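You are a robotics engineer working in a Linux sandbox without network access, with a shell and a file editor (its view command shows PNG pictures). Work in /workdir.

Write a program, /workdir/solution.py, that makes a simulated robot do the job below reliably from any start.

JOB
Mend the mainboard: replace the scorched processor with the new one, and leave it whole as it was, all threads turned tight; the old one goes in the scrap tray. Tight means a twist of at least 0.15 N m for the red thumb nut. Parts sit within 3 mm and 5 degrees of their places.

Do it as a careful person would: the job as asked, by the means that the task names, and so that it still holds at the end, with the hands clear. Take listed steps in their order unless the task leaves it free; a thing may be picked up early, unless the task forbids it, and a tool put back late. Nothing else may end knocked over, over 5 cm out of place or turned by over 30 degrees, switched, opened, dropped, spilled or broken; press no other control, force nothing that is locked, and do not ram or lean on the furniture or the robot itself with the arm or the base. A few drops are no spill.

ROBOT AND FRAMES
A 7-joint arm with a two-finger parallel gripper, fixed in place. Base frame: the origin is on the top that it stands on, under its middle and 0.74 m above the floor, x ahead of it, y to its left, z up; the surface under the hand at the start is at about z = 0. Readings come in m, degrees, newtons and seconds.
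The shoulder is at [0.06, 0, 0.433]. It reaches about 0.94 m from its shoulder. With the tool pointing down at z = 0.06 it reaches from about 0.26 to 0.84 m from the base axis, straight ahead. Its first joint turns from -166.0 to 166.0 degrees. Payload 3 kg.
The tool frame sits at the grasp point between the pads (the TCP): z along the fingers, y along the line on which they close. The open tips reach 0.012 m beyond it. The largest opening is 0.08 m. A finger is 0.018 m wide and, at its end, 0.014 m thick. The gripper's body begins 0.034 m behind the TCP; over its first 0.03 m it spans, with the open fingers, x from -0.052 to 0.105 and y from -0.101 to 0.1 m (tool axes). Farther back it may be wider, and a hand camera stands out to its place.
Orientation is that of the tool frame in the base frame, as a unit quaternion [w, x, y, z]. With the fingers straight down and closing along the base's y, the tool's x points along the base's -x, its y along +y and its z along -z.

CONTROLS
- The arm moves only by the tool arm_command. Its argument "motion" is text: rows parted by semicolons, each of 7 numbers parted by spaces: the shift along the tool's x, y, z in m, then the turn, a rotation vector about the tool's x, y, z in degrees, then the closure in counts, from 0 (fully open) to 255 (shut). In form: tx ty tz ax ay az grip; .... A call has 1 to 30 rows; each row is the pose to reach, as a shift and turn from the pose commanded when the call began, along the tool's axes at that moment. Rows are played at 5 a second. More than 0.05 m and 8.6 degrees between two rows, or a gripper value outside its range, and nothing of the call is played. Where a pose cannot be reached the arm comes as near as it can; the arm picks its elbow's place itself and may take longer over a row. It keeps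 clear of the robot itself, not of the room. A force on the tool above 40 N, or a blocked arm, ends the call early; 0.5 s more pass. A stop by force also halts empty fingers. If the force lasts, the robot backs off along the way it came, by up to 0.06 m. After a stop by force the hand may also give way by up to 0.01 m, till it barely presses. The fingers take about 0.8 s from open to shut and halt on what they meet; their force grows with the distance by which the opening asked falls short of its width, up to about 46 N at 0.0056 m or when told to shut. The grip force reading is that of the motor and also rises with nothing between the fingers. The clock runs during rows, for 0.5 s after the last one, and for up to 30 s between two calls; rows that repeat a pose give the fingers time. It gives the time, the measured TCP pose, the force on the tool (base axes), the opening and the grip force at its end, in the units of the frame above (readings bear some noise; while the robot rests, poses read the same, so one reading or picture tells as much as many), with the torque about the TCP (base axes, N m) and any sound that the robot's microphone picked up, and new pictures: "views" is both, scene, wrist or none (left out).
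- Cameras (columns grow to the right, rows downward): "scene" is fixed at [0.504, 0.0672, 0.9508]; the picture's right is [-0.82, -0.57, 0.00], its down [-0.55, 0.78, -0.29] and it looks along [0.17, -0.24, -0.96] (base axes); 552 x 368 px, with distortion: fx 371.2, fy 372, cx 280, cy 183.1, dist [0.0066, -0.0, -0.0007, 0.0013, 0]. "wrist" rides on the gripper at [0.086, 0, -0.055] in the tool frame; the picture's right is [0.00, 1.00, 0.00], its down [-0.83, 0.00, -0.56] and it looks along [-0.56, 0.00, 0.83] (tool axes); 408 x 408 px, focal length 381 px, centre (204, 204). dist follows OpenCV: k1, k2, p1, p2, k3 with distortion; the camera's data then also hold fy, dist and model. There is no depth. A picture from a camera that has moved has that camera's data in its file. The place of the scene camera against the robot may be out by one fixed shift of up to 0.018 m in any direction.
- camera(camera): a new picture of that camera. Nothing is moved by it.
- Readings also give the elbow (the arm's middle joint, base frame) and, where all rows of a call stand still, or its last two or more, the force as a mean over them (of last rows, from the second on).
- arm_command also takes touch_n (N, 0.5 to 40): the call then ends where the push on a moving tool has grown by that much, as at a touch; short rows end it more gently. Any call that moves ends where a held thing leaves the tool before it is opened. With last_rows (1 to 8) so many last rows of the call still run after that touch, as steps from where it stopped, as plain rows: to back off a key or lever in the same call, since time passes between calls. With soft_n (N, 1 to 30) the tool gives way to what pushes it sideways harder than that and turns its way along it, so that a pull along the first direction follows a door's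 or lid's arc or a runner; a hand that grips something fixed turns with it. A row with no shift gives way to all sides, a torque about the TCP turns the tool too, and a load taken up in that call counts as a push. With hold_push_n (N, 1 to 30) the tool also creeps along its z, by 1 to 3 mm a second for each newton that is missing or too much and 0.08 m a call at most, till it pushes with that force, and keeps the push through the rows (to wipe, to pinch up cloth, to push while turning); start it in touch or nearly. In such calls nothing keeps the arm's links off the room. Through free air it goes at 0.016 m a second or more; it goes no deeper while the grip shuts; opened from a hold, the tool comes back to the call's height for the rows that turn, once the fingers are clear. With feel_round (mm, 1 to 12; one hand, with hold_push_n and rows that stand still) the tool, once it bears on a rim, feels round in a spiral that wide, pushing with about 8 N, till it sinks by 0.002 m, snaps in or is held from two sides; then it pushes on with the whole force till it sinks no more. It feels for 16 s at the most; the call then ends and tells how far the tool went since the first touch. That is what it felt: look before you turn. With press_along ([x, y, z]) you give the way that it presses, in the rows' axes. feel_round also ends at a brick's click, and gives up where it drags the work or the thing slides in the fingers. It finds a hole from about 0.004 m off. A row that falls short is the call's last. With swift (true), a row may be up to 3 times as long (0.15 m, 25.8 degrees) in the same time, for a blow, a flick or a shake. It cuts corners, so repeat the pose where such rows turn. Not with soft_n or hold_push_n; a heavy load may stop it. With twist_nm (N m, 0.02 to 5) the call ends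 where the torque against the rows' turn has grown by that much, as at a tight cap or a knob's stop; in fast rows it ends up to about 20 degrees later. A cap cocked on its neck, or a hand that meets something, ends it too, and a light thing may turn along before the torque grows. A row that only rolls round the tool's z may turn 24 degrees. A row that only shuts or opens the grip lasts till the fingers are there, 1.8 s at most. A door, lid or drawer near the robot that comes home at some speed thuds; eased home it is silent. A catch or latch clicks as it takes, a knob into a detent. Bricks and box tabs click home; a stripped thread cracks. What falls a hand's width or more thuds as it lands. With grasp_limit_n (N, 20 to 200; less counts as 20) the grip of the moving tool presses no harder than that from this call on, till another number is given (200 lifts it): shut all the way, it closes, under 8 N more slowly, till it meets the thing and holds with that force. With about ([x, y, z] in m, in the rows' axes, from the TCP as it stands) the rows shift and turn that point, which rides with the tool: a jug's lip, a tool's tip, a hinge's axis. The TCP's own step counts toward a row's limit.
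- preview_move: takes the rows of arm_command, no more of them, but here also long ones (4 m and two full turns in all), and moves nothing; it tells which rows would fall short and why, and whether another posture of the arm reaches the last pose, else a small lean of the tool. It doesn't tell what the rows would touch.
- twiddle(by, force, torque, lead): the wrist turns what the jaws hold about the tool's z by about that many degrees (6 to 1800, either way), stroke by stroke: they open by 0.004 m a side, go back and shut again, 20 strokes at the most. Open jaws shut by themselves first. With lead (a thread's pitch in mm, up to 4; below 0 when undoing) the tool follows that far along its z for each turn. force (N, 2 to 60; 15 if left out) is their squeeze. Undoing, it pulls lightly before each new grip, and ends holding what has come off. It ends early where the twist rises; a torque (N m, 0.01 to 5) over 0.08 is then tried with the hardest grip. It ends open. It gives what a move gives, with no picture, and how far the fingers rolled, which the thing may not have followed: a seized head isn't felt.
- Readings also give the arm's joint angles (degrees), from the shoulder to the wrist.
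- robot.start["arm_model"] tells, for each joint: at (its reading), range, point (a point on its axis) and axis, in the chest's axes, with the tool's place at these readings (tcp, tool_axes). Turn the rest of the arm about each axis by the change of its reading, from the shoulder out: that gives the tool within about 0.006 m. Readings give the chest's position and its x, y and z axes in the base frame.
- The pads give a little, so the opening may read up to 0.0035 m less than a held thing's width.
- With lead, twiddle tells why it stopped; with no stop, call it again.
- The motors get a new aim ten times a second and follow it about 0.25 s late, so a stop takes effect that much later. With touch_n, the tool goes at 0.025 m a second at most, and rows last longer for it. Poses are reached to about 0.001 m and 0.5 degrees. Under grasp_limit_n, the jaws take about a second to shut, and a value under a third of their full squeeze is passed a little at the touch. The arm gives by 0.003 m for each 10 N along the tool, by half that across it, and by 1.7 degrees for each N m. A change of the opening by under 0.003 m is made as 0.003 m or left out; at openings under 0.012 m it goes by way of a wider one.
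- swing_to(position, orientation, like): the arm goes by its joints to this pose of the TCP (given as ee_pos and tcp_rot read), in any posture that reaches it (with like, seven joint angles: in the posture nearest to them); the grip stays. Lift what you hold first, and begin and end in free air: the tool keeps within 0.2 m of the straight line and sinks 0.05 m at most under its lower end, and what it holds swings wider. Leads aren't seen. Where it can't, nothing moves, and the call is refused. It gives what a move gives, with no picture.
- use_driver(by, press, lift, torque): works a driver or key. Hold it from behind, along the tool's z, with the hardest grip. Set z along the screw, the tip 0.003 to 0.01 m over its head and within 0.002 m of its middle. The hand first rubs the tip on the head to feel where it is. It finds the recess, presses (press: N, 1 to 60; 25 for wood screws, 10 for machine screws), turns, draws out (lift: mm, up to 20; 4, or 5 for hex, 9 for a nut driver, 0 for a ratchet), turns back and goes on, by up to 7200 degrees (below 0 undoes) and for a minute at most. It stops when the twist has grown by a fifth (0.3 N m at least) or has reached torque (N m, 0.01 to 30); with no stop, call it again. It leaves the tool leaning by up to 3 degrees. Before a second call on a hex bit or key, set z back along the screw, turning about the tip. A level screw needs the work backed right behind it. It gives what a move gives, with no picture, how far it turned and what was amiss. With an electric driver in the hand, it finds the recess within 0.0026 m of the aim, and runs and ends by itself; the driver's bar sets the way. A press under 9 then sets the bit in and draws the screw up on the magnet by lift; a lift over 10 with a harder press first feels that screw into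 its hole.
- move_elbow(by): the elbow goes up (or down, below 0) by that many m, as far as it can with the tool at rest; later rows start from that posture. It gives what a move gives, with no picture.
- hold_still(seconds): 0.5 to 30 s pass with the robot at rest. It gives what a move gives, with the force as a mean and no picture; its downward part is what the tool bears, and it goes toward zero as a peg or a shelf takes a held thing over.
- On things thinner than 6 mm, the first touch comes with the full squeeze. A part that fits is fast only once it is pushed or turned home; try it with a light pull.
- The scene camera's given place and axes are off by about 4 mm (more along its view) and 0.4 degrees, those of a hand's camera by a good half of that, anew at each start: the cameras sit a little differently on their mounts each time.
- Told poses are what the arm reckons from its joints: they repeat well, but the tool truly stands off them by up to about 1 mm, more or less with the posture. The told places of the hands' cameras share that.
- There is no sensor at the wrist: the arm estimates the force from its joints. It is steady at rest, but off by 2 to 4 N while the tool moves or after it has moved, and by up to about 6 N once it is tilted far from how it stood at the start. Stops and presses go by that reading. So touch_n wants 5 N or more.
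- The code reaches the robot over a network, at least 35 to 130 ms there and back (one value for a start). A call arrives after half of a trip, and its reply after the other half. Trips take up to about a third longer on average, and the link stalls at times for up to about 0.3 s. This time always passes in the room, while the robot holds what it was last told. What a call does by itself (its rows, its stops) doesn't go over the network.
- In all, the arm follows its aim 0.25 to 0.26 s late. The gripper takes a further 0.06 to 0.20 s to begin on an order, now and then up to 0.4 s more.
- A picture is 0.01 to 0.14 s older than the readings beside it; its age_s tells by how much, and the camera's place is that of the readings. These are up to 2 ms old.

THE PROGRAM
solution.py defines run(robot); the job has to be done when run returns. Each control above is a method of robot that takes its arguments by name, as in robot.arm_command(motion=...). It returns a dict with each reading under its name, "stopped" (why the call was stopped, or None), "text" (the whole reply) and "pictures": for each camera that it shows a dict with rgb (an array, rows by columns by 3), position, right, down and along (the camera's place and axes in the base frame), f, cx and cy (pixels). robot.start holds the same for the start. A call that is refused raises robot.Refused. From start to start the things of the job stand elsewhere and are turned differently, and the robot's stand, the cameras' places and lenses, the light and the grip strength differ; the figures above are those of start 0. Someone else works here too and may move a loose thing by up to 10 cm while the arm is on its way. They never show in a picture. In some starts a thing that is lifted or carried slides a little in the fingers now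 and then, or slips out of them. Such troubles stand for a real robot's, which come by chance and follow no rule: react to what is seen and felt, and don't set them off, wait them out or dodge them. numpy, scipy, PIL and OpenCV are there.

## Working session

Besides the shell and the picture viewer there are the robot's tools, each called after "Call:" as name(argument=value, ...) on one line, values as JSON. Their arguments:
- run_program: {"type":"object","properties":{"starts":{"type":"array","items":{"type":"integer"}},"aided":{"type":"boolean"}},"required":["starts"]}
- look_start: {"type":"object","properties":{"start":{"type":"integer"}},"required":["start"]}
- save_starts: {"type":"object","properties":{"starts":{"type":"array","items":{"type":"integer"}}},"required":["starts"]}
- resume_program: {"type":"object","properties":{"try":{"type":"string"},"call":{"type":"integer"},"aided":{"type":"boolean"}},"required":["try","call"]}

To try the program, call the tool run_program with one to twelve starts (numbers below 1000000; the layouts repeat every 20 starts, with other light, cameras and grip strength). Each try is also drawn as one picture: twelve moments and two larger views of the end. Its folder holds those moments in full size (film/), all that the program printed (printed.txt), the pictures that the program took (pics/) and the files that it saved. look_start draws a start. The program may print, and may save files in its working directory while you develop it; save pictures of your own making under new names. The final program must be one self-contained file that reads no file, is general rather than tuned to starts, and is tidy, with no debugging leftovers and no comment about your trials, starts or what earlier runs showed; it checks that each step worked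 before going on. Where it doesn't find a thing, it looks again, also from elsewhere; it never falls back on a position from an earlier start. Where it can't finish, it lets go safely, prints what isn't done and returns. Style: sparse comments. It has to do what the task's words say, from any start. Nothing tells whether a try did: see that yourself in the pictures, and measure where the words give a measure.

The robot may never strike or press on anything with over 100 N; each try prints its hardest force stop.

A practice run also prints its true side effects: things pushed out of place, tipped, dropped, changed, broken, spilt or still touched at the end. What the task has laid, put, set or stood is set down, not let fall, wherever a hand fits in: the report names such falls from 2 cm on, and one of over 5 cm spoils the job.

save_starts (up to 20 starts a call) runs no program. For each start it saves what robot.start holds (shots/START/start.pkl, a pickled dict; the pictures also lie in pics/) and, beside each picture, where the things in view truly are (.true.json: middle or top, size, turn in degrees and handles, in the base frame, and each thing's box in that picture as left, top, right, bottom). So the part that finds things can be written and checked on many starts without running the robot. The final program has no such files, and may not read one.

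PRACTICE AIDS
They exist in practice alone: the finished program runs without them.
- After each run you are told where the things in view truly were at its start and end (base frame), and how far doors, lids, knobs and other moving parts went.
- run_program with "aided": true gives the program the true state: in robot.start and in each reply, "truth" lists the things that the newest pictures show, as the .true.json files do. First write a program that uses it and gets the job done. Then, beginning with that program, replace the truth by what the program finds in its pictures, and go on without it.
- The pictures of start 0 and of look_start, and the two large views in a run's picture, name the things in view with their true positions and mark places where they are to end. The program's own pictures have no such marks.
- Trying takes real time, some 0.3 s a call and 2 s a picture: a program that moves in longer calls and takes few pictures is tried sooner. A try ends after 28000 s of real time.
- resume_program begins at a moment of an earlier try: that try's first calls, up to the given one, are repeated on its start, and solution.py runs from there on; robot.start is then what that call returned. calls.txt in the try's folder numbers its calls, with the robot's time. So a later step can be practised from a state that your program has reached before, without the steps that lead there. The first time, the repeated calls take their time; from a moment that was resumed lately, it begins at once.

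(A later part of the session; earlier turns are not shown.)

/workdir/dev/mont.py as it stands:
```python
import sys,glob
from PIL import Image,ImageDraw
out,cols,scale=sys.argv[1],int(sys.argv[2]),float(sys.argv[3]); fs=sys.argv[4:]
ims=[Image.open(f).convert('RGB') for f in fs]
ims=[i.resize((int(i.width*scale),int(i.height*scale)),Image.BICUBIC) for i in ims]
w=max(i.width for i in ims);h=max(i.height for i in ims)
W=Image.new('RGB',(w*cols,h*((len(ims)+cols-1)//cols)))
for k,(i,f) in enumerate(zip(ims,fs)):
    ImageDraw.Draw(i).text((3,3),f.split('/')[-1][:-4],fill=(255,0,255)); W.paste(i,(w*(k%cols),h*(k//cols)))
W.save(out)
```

View /workdir/pics/m.png

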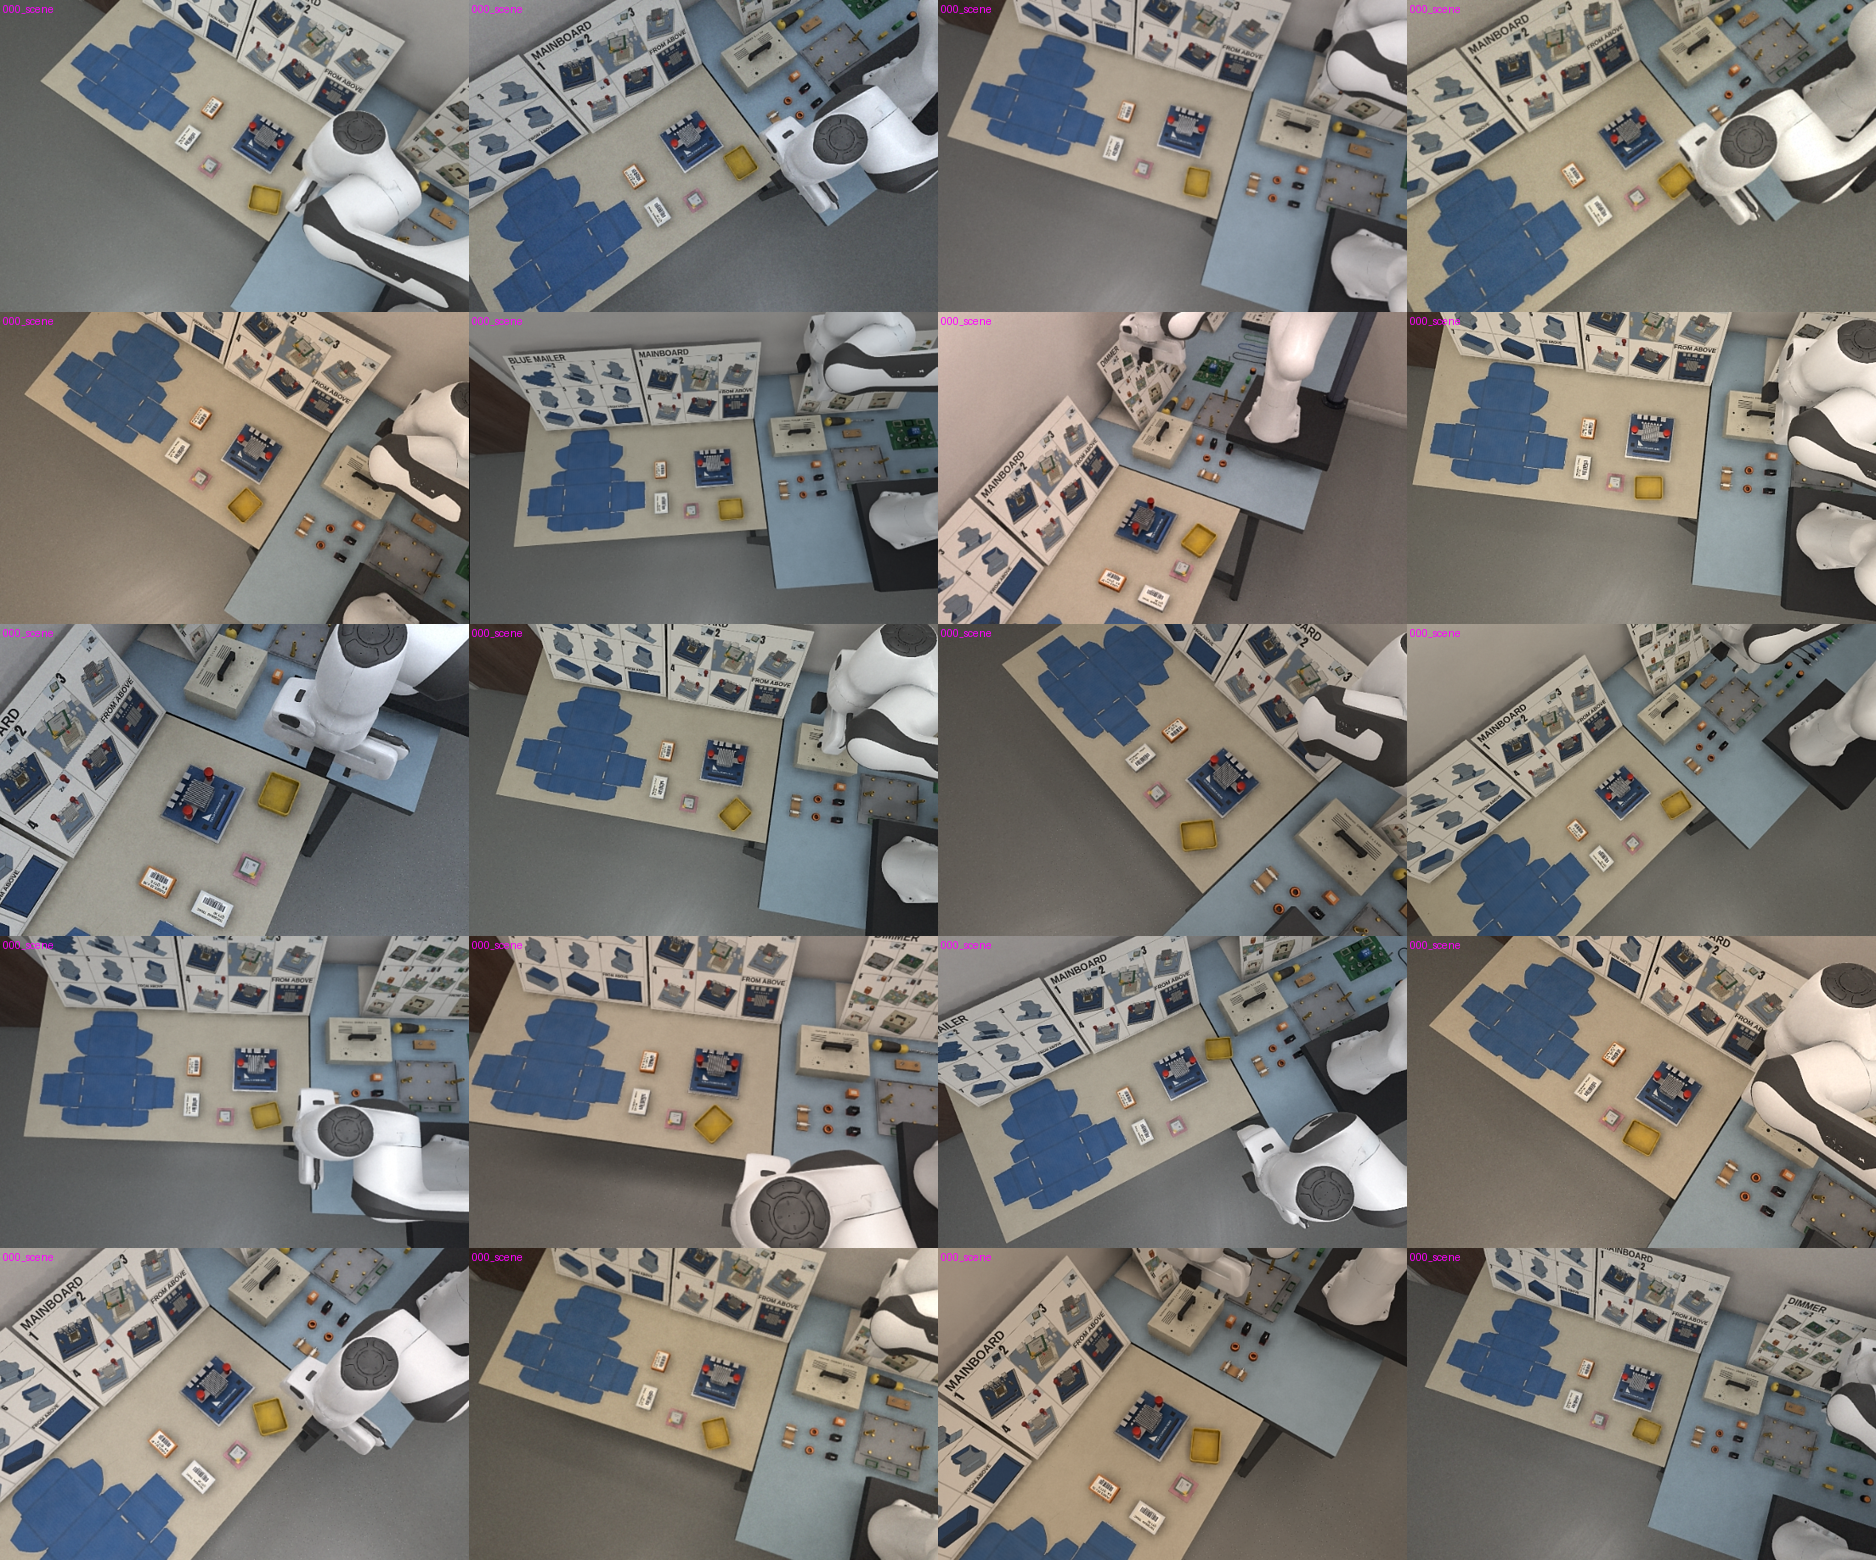

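View /workdir/pics/m2.png

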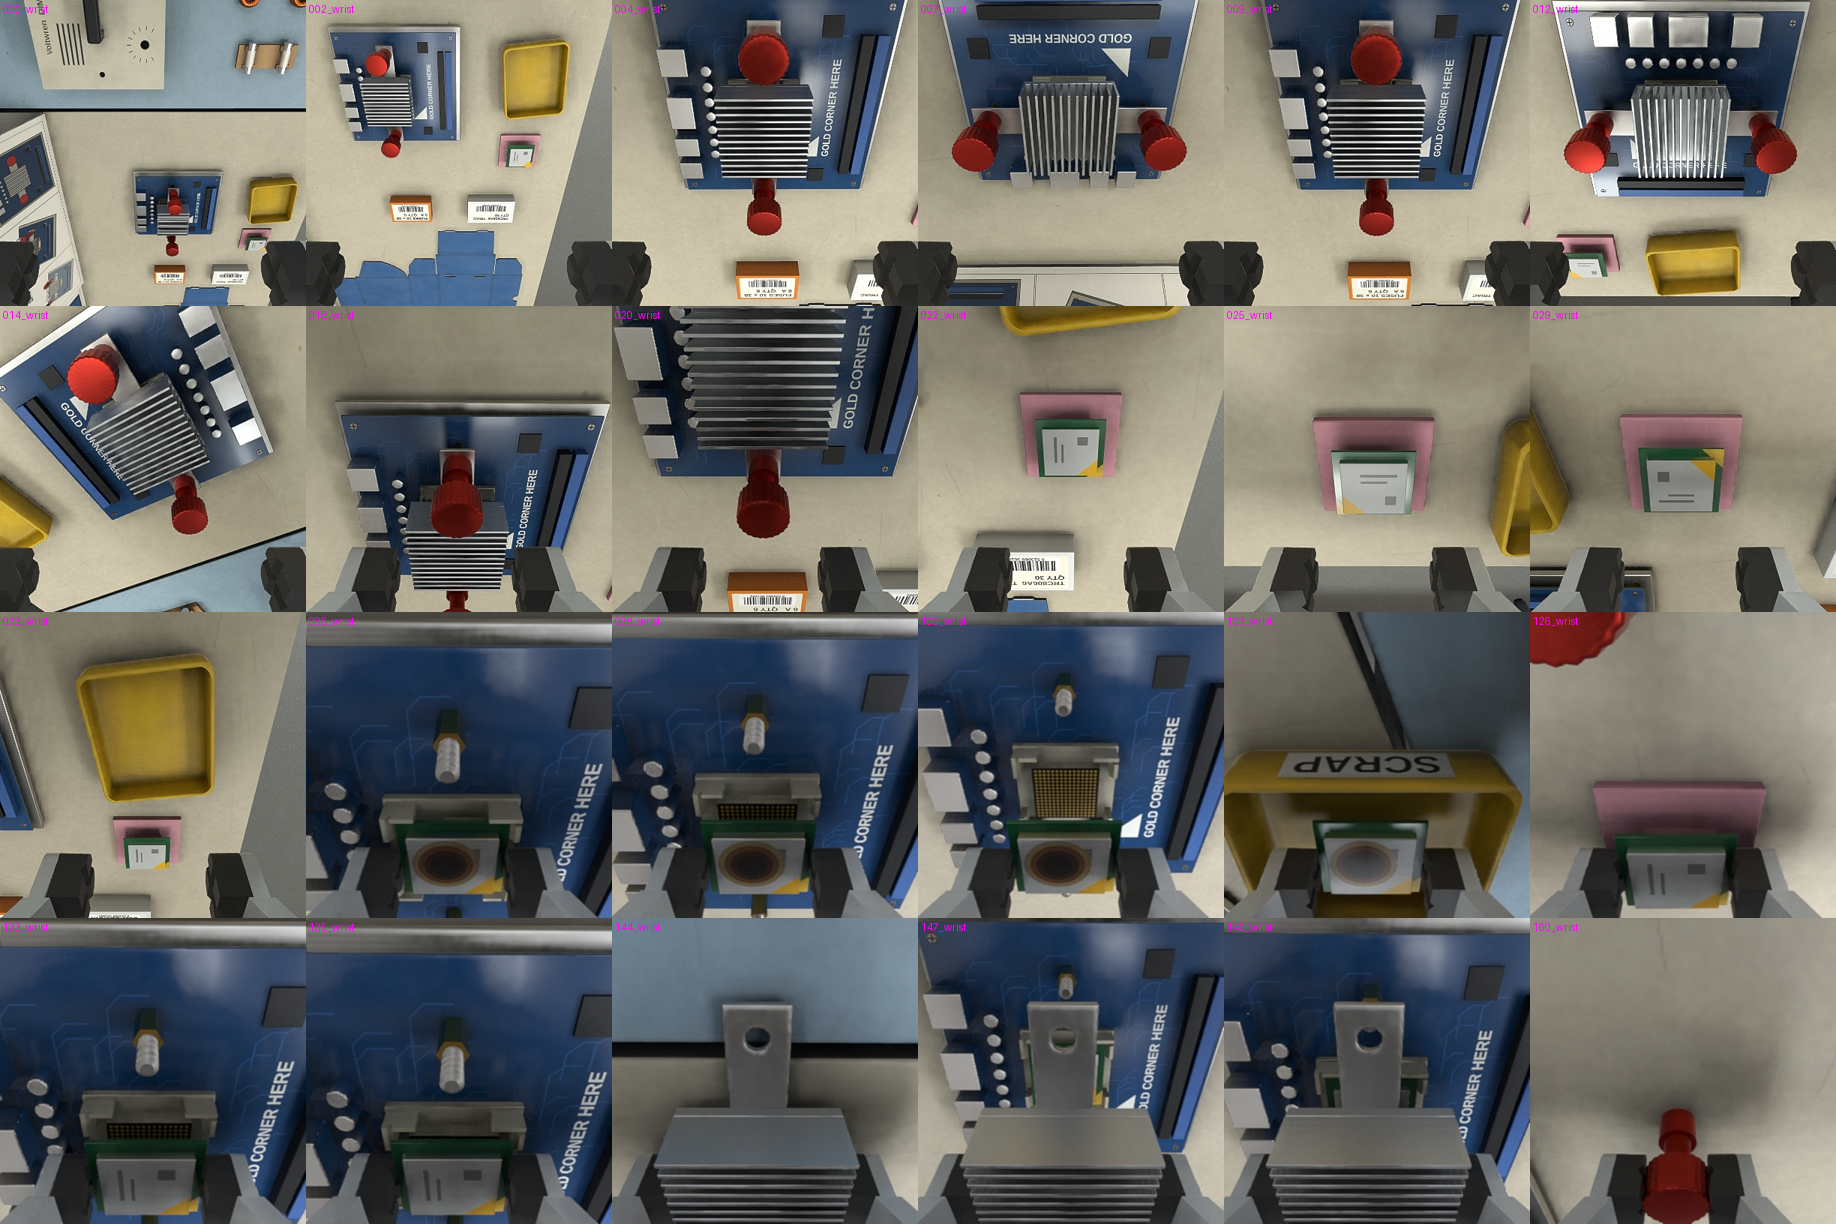

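```bash
cd /workdir && grep -v "T mainboard\|^ *$" runs/008_start14/printed.txt | cut -c1-230 | head -90; ls runs/008_start14 runs/007_start14
```

```text
go |t 441.1 p [ 529.6 -253.7   46.4] err [-0.4 -1.1  0.4] e [-0.1  0.3 -0.1] F [0.2, 1.4, 2.1] T [0.1, 0.0, 0.16] w 0.08 0.0 | 
jaws 0{'grasp_limit_n': 30} |t 443.3 p [ 529.7 -253.6   46.3] err [-0.3 -1.   0.3] e [-0.1  0.3 -0.1] F [0.2, 1.5, 2.0] T [0.09, 0.01, 0.16] w 0.052 25.2 | mean force: [0.25, 1.51, 2.0]
go |t 445.1 p [ 530.2 -253.6   61.6] err [ 0.2 -1.  -0.4] e [-0.1  0.3 -0.1] F [-0.3, 0.5, -1.5] T [0.05, -0.03, -0.11] w 0.052 25.2 | 
go |t 446.0 p [ 530.3 -252.8  110. ] err [ 0.3 -0.2 -0. ] e [-0.1  0.3 -0.1] F [0.6, 0.4, -1.2] T [0.07, 0.01, -0.04] w 0.052 25.1 | 
go |t 447.6 p [ 390.7 -120.9  110. ] err [ 0.7 -0.9  0. ] e [-0.1  0.2 -0.1] F [1.3, 0.0, 0.5] T [0.24, 0.01, -0.05] w 0.052 25.4 | 
go |t 448.7 p [ 390.4 -120.7   29.9] err [ 0.4 -0.7 -0.1] e [-0.1  0.2 -0.1] F [0.4, 0.6, 0.0] T [0.0, 0.0, 0.11] w 0.052 25.2 | 
go{'touch_n': 5} |t 451.7 p [ 390.6 -120.9   19.9] err [ 0.6 -0.9  7.9] e [-0.1  0.2 -0.1] F [0.9, 0.1, 1.2] T [0.22, 0.07, 0.02] w 0.052 25.0 | stopped in row 12: the force on the tool changed by as much as was asked; the command
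jaws 0.08 |t 452.9 p [ 390.6 -120.9   19.8] err [ 0.   0.  -0.1] e [-0.1  0.2 -0.1] F [0.6, 0.2, 1.5] T [0.22, 0.08, 0.02] w 0.0798 0.0 | mean force: [0.58, -0.03, 1.41]
go |t 453.9 p [ 389.5 -119.3   89.7] err [-0.5  0.7 -0.3] e [-0.1  0.2 -0.1] F [0.7, 1.4, 1.2] T [-0.1, 0.01, -0.15] w 0.0798 0.1 | 
go |t 455.7 p [ 530.6 -252.2   89.9] err [ 0.6  0.4 -0.1] e [ 0.1  0.5 -0. ] F [-0.5, 1.4, 1.0] T [-0.08, 0.04, 0.0] w 0.0462 0.1 | 
go |t 457.3 p [ 530.1 -252.3   45.4] err [0.1 0.3 0.4] e [ 0.1  0.2 -0.1] F [0.5, 0.7, 1.1] T [0.01, -0.02, 0.14] w 0.0462 0.1 | 
go |t 458.1 p [ 530.1 -252.2   45.2] err [0.2 0.7 0.6] e [ 0.1  0.2 -0.1] F [0.4, 0.7, 0.9] T [0.05, -0.01, 0.1] w 0.0462 0.1 | 
go |t 458.8 p [ 529.7 -253.2   44.2] err [-0.1  0.1 -0.2] e [ 0.1  0.2 -0.1] F [0.3, 0.6, 1.8] T [0.13, 0.01, 0.1] w 0.0462 0.1 | 
go |t 459.6 p [ 530.2 -252.1   45.5] err [0.1 0.6 0.3] e [ 0.1  0.2 -0.1] F [0.3, 1.1, 1.2] T [0.09, 0.03, 0.14] w 0.0462 0.1 | 
go{'touch_n': 5} |t 462.8 p [ 530.1 -252.1   33.9] err [-0.   0.6 10.7] e [ 0.1  0.2 -0.1] F [0.4, 0.5, 1.9] T [0.04, -0.01, 0.19] w 0.0462 0.0 | stopped in row 14: the force on the tool changed by as much as was asked; the comman
go |t 463.6 p [ 529.9 -252.3   35.1] err [-0.2 -0.2  0.2] e [ 0.1  0.2 -0.1] F [0.4, 0.6, 1.1] T [0.13, 0.02, 0.09] w 0.0462 0.0 | 
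jaws 0{'grasp_limit_n': 20} |t 465.0 p [ 529.8 -252.4   35. ] err [-0.3 -0.3  0.1] e [ 0.1  0.2 -0.1] F [0.2, 0.4, 1.3] T [0.14, -0.01, 0.09] w 0.0366 20.6 | mean force: [0.29, 0.43, 1.15]
go |t 467.0 p [ 529.9 -251.9   47.3] err [-0.2  0.2  0.4] e [ 0.1  0.2 -0.1] F [-0.4, -0.2, -0.3] T [0.17, 0.05, -0.22] w 0.0366 20.3 | 
    T scorched processor [0.53, -0.252, 0.036] -180.0 0 [0.034, 0.039]
go |t 467.8 p [ 530.  -252.1   70.1] err [0.  0.5 0.1] e [ 0.1  0.2 -0.1] F [0.1, -0.2, -0.2] T [0.14, 0.0, -0.03] w 0.0366 19.8 | 
go |t 470.5 p [ 371.  -259.9   69.4] err [ 0.   0.1 -0.6] e [68.7  0.1  0.1] F [0.3, -0.3, -0.1] T [0.18, -0.06, 0.0] w 0.0366 20.5 | 
go |t 471.4 p [ 370.6 -259.9   29.5] err [-0.4  0.1 -0.5] e [68.7  0.  -0. ] F [-0.6, 0.8, 1.2] T [0.05, -0.14, 0.09] w 0.0366 20.2 | 
go{'touch_n': 5} |t 475.4 p [ 371.2 -260.    16.4] err [ 0.2  0.  11.4] e [68.7  0.  -0. ] F [-1.0, 1.4, 1.7] T [0.01, -0.15, 0.14] w 0.0366 20.7 | stopped in row 17: the force on the tool changed by as much as was asked; the comm
jaws 0.046 |t 476.3 p [ 371.2 -260.    16.4] err [0. 0. 0.] e [68.7  0.  -0. ] F [-0.7, 1.1, 1.3] T [0.01, -0.12, 0.14] w 0.0465 0.0 | mean force: [-0.9, 1.17, 1.36]
go |t 477.4 p [ 370.5 -259.4  100.3] err [-0.5  0.6  0.3] e [68.7  0.  -0.2] F [0.4, 0.7, 0.2] T [0.1, 0.02, -0.11] w 0.0465 0.0 | 
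    T scorched processor [0.372, -0.26, 0.007] -112.0 0 [0.004, 0.009]
go |t 478.9 p [ 529.8 -251.    99.8] err [-0.2  1.6 -0.2] e [90.2 -0.  -0.2] F [-1.1, 0.8, 0.8] T [-0.03, -0.22, -0.03] w 0.0465 0.0 | 
go |t 481.2 p [ 529.7 -251.7  100.3] err [-0.3  0.9  0.3] e [150.3   0.1  -0.2] F [-0.2, 0.3, 1.0] T [0.05, -0.2, 0.03] w 0.0465 0.1 | 
go |t 485.1 p [ 529.6 -251.4  160.1] err [-0.4  1.2  0.1] e [45.3 -0.3 -0. ] F [-0.3, 0.3, 0.2] T [0.12, -0.19, -0.14] w 0.0465 0.1 | 
go |t 488.2 p [ 529.8 -251.9  160.1] err [-0.2  0.7  0.1] e [-45.   -0.1   0.1] F [0.4, 0.5, -0.7] T [0.1, -0.04, 0.07] w 0.0465 0.0 | 
go |t 490.3 p [624.7 -83.8  80.4] err [-0.3  1.2  0.4] e [ 0.3 -0.  -0.2] F [-0.1, 0.2, -0.4] T [0.12, -0.16, -0.03] w 0.0465 0.1 | 
go |t 491.9 p [623.9 -83.9  40.2] err [-1.1  1.1  0.2] e [ 0.2 -0.  -0.1] F [-0.3, 0.8, 0.7] T [0.1, 0.05, -0.09] w 0.0465 0.0 | 
go |t 492.7 p [625.1 -84.6  40.1] err [-1.   1.5  0.3] e [ 0.2  0.1 -0.1] F [-0.9, 1.3, 0.9] T [0.03, -0.19, -0.04] w 0.0465 0.2 | 
go |t 493.5 p [625.2 -84.6  40.1] err [-0.8  1.9  0.4] e [ 0.2 -0.  -0.1] F [-0.9, 1.1, 1.0] T [0.05, -0.19, -0.04] w 0.0465 0.0 | 
go |t 494.2 p [624.5 -85.5  40. ] err [-1.3  1.4  0.4] e [ 0.2 -0.  -0.1] F [-1.0, 1.0, 1.3] T [0.05, -0.08, -0.08] w 0.0465 0.1 | 
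go{'touch_n': 5} |t 496.6 p [625.4 -85.3  23.2] err [-0.4  1.6  0.6] e [ 0.2  0.1 -0.1] F [-0.4, 0.4, 2.2] T [0.03, -0.13, 0.15] w 0.0465 0.0 | 
jaws 0{'grasp_limit_n': 20} |t 498.3 p [624.9 -85.7  22.8] err [-0.9  1.2  0.2] e [ 0.2 -0.  -0.1] F [-0.5, 0.4, 1.7] T [0.08, -0.01, 0.25] w 0.0368 20.7 | mean force: [-0.38, 0.53, 2.01]
go |t 499.3 p [624.9 -85.8  72.6] err [-0.9  1.1 -0. ] e [ 0.2 -0.  -0.1] F [0.9, -0.2, 0.0] T [0.39, 0.09, -0.16] w 0.0368 20.3 | 
go |t 500.9 p [ 529.5 -251.6   70.3] err [-0.5  1.   0.3] e [ 0.2  0.  -0. ] F [-0.5, -0.7, 0.5] T [0.15, -0.14, 0.01] w 0.0368 20.6 | 
go |t 502.0 p [ 530.  -252.    40.1] err [0.  0.6 0.1] e [ 0.2 -0.  -0.1] F [0.8, 0.0, 0.4] T [-0.08, 0.02, 0.12] w 0.0368 20.6 | 
go |t 502.8 p [ 529.6 -252.8   40.3] err [-0.4  0.4  0.4] e [ 0.2 -0.  -0.1] F [1.0, 0.4, 0.0] T [-0.01, 0.1, -0.03] w 0.0368 20.2 | 
go |t 503.5 p [ 530.  -251.8   39.8] err [-0.4  1.2  0.2] e [ 0.2  0.1 -0.1] F [1.0, 0.0, 0.0] T [0.0, 0.07, 0.02] w 0.0368 20.6 | 
go |t 504.3 p [ 530.3 -253.2   39.5] err [-0.1  0.6 -0.3] e [ 0.2  0.1 -0.1] F [0.6, -0.1, 0.3] T [0.1, 0.07, 0.14] w 0.0368 20.5 | 
    T processor [0.53, -0.253, 0.035] -180.0 0 [0.032, 0.037]
go{'touch_n': 5} |t 506.5 p [ 530.  -253.1   34.1] err [-0.4  0.7 10.3] e [ 0.2 -0.  -0.1] F [-0.5, 1.4, 1.9] T [0.16, 0.02, 0.03] w 0.0368 20.9 | stopped in row 8: the force on the tool changed by as much as was asked; the comman
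    T processor [0.53, -0.253, 0.029] -180.0 0 [0.026, 0.032]
jaws 0.044 |t 507.5 p [ 530.  -253.2   34.1] err [ 0.  -0.1  0. ] e [ 0.2 -0.  -0.1] F [-0.2, 1.0, 1.9] T [0.2, 0.05, 0.02] w 0.0439 0.1 | mean force: [-0.28, 1.0, 1.93]
go |t 508.8 p [ 530.2 -252.4   69.8] err [ 0.2  0.2 -0.2] e [ 0.2 -0.  -0.1] F [-0.5, -0.8, 0.0] T [0.17, -0.11, -0.12] w 0.0437 0.1 | 
    T processor [0.53, -0.252, 0.024] -180.0 0 [0.022, 0.027]
go |t 510.4 p [ 390.1 -119.5   89.9] err [ 0.1  0.5 -0.1] e [ 0.2 -0.2 -0.2] F [-0.2, -0.1, 0.7] T [0.34, -0.13, -0.17] w 0.0798 0.0 | 
go |t 512.6 p [ 390.3 -120.1   19.7] err [ 0.3 -0.1 -0.3] e [ 0.2 -0.  -0.1] F [0.2, 0.2, 1.8] T [0.2, -0.01, 0.09] w 0.0798 0.0 | 
go |t 513.4 p [ 390.1 -120.    19.6] err [ 0.4 -0.1 -0.7] e [ 0.2 -0.  -0.1] F [0.2, 0.3, 1.9] T [0.14, 0.0, 0.1] w 0.0798 0.1 | 
jaws 0{'grasp_limit_n': 30} |t 515.7 p [ 390.1 -120.    19.6] err [ 0.4 -0.1 -0.7] e [ 0.2 -0.  -0.1] F [0.3, 0.4, 2.0] T [0.15, 0.01, 0.1] w 0.052 24.8 | mean force: [0.23, 0.31, 2.0]
go |t 516.7 p [ 390.1 -119.6   89.5] err [ 0.1  0.4 -0.5] e [ 0.2  0.1 -0.1] F [0.1, 0.6, -0.9] T [0.03, 0.03, -0.21] w 0.052 25.1 | 
go |t 518.2 p [ 530.3 -252.6   89.9] err [ 0.3  0.  -0.1] e [ 0.2  0.1 -0.1] F [0.0, 1.0, 0.0] T [-0.07, 0.01, -0.14] w 0.052 25.0 | 
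go |t 519.4 p [ 530.2 -252.7   62.6] err [ 0.2 -0.1 -0.4] e [ 0.2 -0.  -0.1] F [0.1, 0.1, 0.2] T [0.18, 0.11, 0.11] w 0.052 25.0 | 
go{'touch_n': 5} |t 524.2 p [ 530.3 -253.2   46.3] err [ 0.3 -0.6  5.3] e [ 0.2 -0.  -0.1] F [-0.4, 1.1, 1.0] T [0.01, 0.0, 0.0] w 0.052 25.2 | stopped in row 21: the force on the tool changed by as much as was asked; the commande
    T processor [0.53, -0.252, 0.024] -180.0 0 [0.022, 0.027]
    T finned cooler [0.531, -0.253, 0.04] -180.0 0 [0.026, 0.053]
    T red thumb nut [0.539, -0.101, 0.019] -9.0 0 [0.0, 0.038]
    T red thumb nut [0.479, -0.1, 0.019] 172.0 0 [0.0, 0.038]
jaws 0.08 |t 525.4 p [ 530.2 -253.2   46.2] err [-0.1  0.  -0.1] e [ 0.2 -0.  -0.1] F [0.0, 1.3, 0.8] T [-0.02, 0.02, 0.01] w 0.0798 0.0 | mean force: [-0.07, 1.11, 0.82]
go |t 526.4 p [ 529.4 -252.2   99.8] err [-0.6  0.4 -0.2] e [ 0.2 -0.  -0.1] F [0.7, -0.9, 0.9] T [0.24, 0.06, 0.07] w 0.0798 0.0 | 
go |t 527.9 p [478.8 -99.8 100.2] err [-0.7  0.5  0.2] e [-0.1 -0.3 -0.3] F [0.3, -0.8, 1.1] T [0.3, -0.15, -0.08] w 0.0403 0.0 | 
go |t 529.9 p [ 479.3 -100.    34.5] err [-0.2  0.3 -0.5] e [-0.  -0.1 -0.2] F [0.2, 0.4, 1.5] T [0.07, 0.0, 0.12] w 0.0403 0.0 | 
go |t 530.6 p [479.3 -99.8  35.7] err [-0.4  0.8  0.2] e [-0.  -0.2 -0.2] F [0.2, 0.4, 1.1] T [0.1, -0.1, -0.08] w 0.0403 0.0 | 
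go |t 531.4 p [ 480.  -100.4   34.6] err [ 0.1  0.7 -0.2] e [-0.  -0.1 -0.2] F [-0.2, -0.4, 1.1] T [0.11, 0.0, 0.03] w 0.0403 0.0 | 
go |t 532.2 p [ 480.1 -100.4   34.8] err [ 0.7  0.6 -0.4] e [-0.  -0.2 -0.2] F [-0.2, -0.4, 1.0] T [0.11, 0.0, 0.03] w 0.0403 0.0 | 
jaws 0{'grasp_limit_n': 30} |t 534.2 p [ 479.5 -100.1   34.6] err [ 0.1  0.9 -0.6] e [ 0.1 -0.1 -0.2] F [-0.5, 0.2, 1.2] T [0.26, -0.04, 0.02] w 0.0212 25.3 | mean force: [-0.35, -0.1, 1.02]
go |t 535.2 p [479.4 -99.7  99.4] err [-0.6  0.3 -0.6] e [ 0.1 -0.1 -0.1] F [0.0, 1.0, -0.6] T [0.11, -0.13, 0.01] w 0.0212 25.8 | 
go |t 536.6 p [ 479.7 -251.7  100.1] err [-0.3  0.9  0.1] e [ 0.1 -0.1 -0.1] F [-0.1, 0.1, 0.4] T [0.12, -0.05, 0.02] w 0.0212 24.8 | 
go |t 537.7 p [ 479.4 -251.8   79.8] err [-0.6  0.8 -0.2] e [ 0.1 -0.1 -0.2] F [-0.6, 0.7, 1.7] T [0.06, -0.13, 0.0] w 0.0212 25.2 | 
go |t 538.5 p [ 480.4 -252.5   79.7] err [-0.2  0.9 -0.5] e [ 0.1 -0.1 -0.2] F [-0.8, 0.9, 1.4] T [0.05, -0.1, -0.06] w 0.0212 25.2 | 
go |t 539.4 p [ 479.9 -252.8   80. ] err [-0.3  0.7 -0.5] e [ 0.1 -0.1 -0.2] F [-0.2, 1.4, 0.0] T [-0.03, -0.07, 0.19] w 0.0212 24.7 | 
go{'touch_n': 5} |t 542.6 p [ 479.9 -252.5   70.6] err [-0.3  1.   5.1] e [ 0.1 -0.1 -0.2] F [-0.1, 0.7, 1.6] T [0.08, -0.01, 0.05] w 0.0212 24.6 | stopped in row 13: the force on the tool changed by as much as was asked; the comm
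    T red thumb nut [0.539, -0.101, 0.019] -9.0 0 [0.0, 0.038]
    T red thumb nut [0.48, -0.252, 0.055] 172.0 0 [0.036, 0.074]
twiddle{'by': 1800, 'lead': 0.7, 'force': 20, 'torque': 0.22} |t 606.2 p [ 479.8 -253.    68.1] err [-0.1 -0.5 -2.5] e [179.3  -0.2   0.5] F [0.4, 0.0, -0.1] T [0.08, 0.05, 0.01] w 0.0343 0.0 | mean force: [0.38, -0.07, 0.0] | fin
    T red thumb nut [0.539, -0.101, 0.019] -9.0 0 [0.0, 0.038]
    T red thumb nut [0.48, -0.253, 0.053] 171.0 0 [0.034, 0.072]
twiddle{'by': 1800, 'lead': 0.7, 'force': 20, 'torque': 0.22} |t 667.6 p [ 480.3 -253.3   65.9] err [ 0.5 -0.3 -2.2] e [178.6  -0.1  -0.2] F [0.1, 2.0, -0.1] T [-0.12, -0.05, 0.04] w 0.0343 0.2 | mean force: [0.09, 1.87, -0.18] | 
    T red thumb nut [0.539, -0.101, 0.019] -9.0 0 [0.0, 0.038]
    T red thumb nut [0.48, -0.253, 0.051] -9.0 0 [0.032, 0.07]
twiddle{'by': 1800, 'lead': 0.7, 'force': 20, 'torque': 0.22} |t 734.2 p [ 478.5 -252.3   66.1] err [-1.8  1.   0.2] e [-65.3  -0.3  -0.4] F [-0.2, 0.2, 0.0] T [0.12, -0.11, -0.15] w 0.0338 0.0 | mean force: [-0.12, 0.33, 0.09] | 
    T red thumb nut [0.539, -0.101, 0.019] -9.0 0 [0.0, 0.038]
    T red thumb nut [0.478, -0.252, 0.049] 59.0 0 [0.03, 0.069]
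time: 734.2
ee_pos: [0.4785, -0.2523, 0.0661]
tcp_rot: [0.004, 0.54, 0.842, -0.002]
force: [-0.2, 0.2, 0.0]
runs/007_start14:
calls.txt
film
film.png
pics
printed.txt
solution.py

runs/008_start14:
calls.txt
film
film.png
pics
printed.txt
solution.py
```

```bash
cd /workdir && grep -v "T mainboard\|^ *$" runs/007_start14/printed.txt | cut -c1-230 | tail -28; python dev/mont.py pics/m.png 4 1.1 runs/007_start14/pics/{089,091,093,095}_wrist.png runs/008_start14/pics/{109,111,113,116}_wrist.png
```

```text
go |t 441.1 p [ 529.9 -253.8   46.1] err [-0.1 -0.8  0.1] e [-0.1  0.3 -0.1] F [0.2, 1.7, 1.8] T [0.07, 0.0, 0.16] w 0.08 0.0 | 
jaws 0{'grasp_limit_n': 30} |t 443.3 p [ 529.9 -253.7   46. ] err [-0.1 -0.7  0. ] e [-0.1  0.3 -0.1] F [0.3, 1.6, 2.1] T [0.07, 0.0, 0.16] w 0.052 25.4 | mean force: [0.27, 1.55, 1.99]
go |t 445.1 p [ 530.2 -253.6   62.7] err [ 0.2 -0.6  0.7] e [-0.1  0.2 -0.1] F [-0.7, 0.9, -1.6] T [-0.01, -0.11, -0.15] w 0.052 25.1 | 
go |t 446.1 p [ 530.4 -253.   110. ] err [ 0.4  0.  -0. ] e [-0.1  0.3 -0.1] F [-0.3, 0.4, -1.3] T [0.07, -0.1, 0.03] w 0.052 25.0 | 
go |t 447.9 p [ 379.9 -120.1  110.4] err [-0.1 -0.1  0.4] e [-0.1  0.3 -0.1] F [0.8, 0.4, -1.1] T [0.08, -0.04, -0.03] w 0.052 25.4 | 
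go |t 449.0 p [ 380.6 -120.4   29.9] err [ 0.6 -0.4 -0.1] e [-0.1  0.2 -0.1] F [-0.1, 0.4, -0.8] T [0.04, -0.04, 0.08] w 0.052 24.9 | 
go{'touch_n': 5} |t 452.1 p [ 380.7 -120.4   19.6] err [ 0.7 -0.4  7.6] e [-0.1  0.2 -0.1] F [-0.3, 1.1, 1.4] T [0.05, -0.04, 0.06] w 0.052 25.5 | stopped in row 12: the force on the tool changed by as much as was asked; the comma
jaws 0.08 |t 453.3 p [ 380.7 -120.4   19.6] err [0. 0. 0.] e [-0.1  0.2 -0.1] F [-0.2, 1.0, 1.1] T [0.04, -0.05, 0.06] w 0.0798 0.1 | mean force: [-0.18, 1.02, 1.29]
go |t 454.4 p [ 378.4 -119.8  110.2] err [-1.6  0.2  0.2] e [-0.1  0.2 -0.1] F [0.7, -0.6, -0.8] T [0.21, 0.07, -0.08] w 0.0798 0.0 | 
    T finned cooler [0.381, -0.121, 0.014] -180.0 0 [0.0, 0.027]
go |t 456.2 p [ 529.8 -253.   110.8] err [-0.2  0.   0.8] e [-0.1  0.3  0. ] F [-1.1, 1.1, 0.6] T [-0.05, -0.11, 0.07] w 0.0798 0.0 | 
go |t 457.8 p [ 569.6 -253.6   97.4] err [-0.2 -0.6  1.1] e [-0.1 33.9 -0.1] F [-0.4, 0.6, 1.1] T [-0.05, -0.11, -0.08] w 0.0798 0.1 | 
go |t 461.4 p [ 529.8 -208.4   94.3] err [-0.2 -0.3  0.9] e [-90.3  -0.1 -25. ] F [1.0, 0.5, 0.9] T [0.1, -0.03, 0.15] w 0.0798 0.0 | 
go |t 462.8 p [ 530.  -252.7   61.1] err [0.  0.3 1.1] e [-89.7   0.1  -0.2] F [-0.5, 1.5, 0.0] T [-0.11, -0.04, 0.07] w 0.0798 0.0 | 
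go |t 463.6 p [ 528.9 -252.6   80.4] err [-1.1  0.4  0.4] e [-89.8  -0.   -0.2] F [0.2, -0.1, 1.1] T [0.2, 0.05, 0.01] w 0.0798 0.2 | 
go |t 466.8 p [ 529.6 -252.6   80.6] err [-0.4  0.4  0.6] e [ 0.2  0.1 -0.2] F [-0.1, 0.0, 0.0] T [0.09, -0.04, -0.09] w 0.0798 0.0 | 
jaws 0.054 |t 468.1 p [ 529.6 -252.6   80.4] err [-0.4  0.4  0.4] e [ 0.1  0.1 -0.2] F [-0.2, -0.1, -0.1] T [0.1, -0.05, -0.08] w 0.0543 0.1 | mean force: [-0.14, 0.08, 0.02]
go |t 469.5 p [ 529.5 -253.2   50.5] err [-0.5 -0.2  0.5] e [ 0.1  0.1 -0.2] F [-0.8, 1.3, 0.9] T [-0.04, -0.12, 0.05] w 0.0543 0.1 | 
    T scorched processor [0.53, -0.253, 0.024] -180.0 0 [0.022, 0.027]
```

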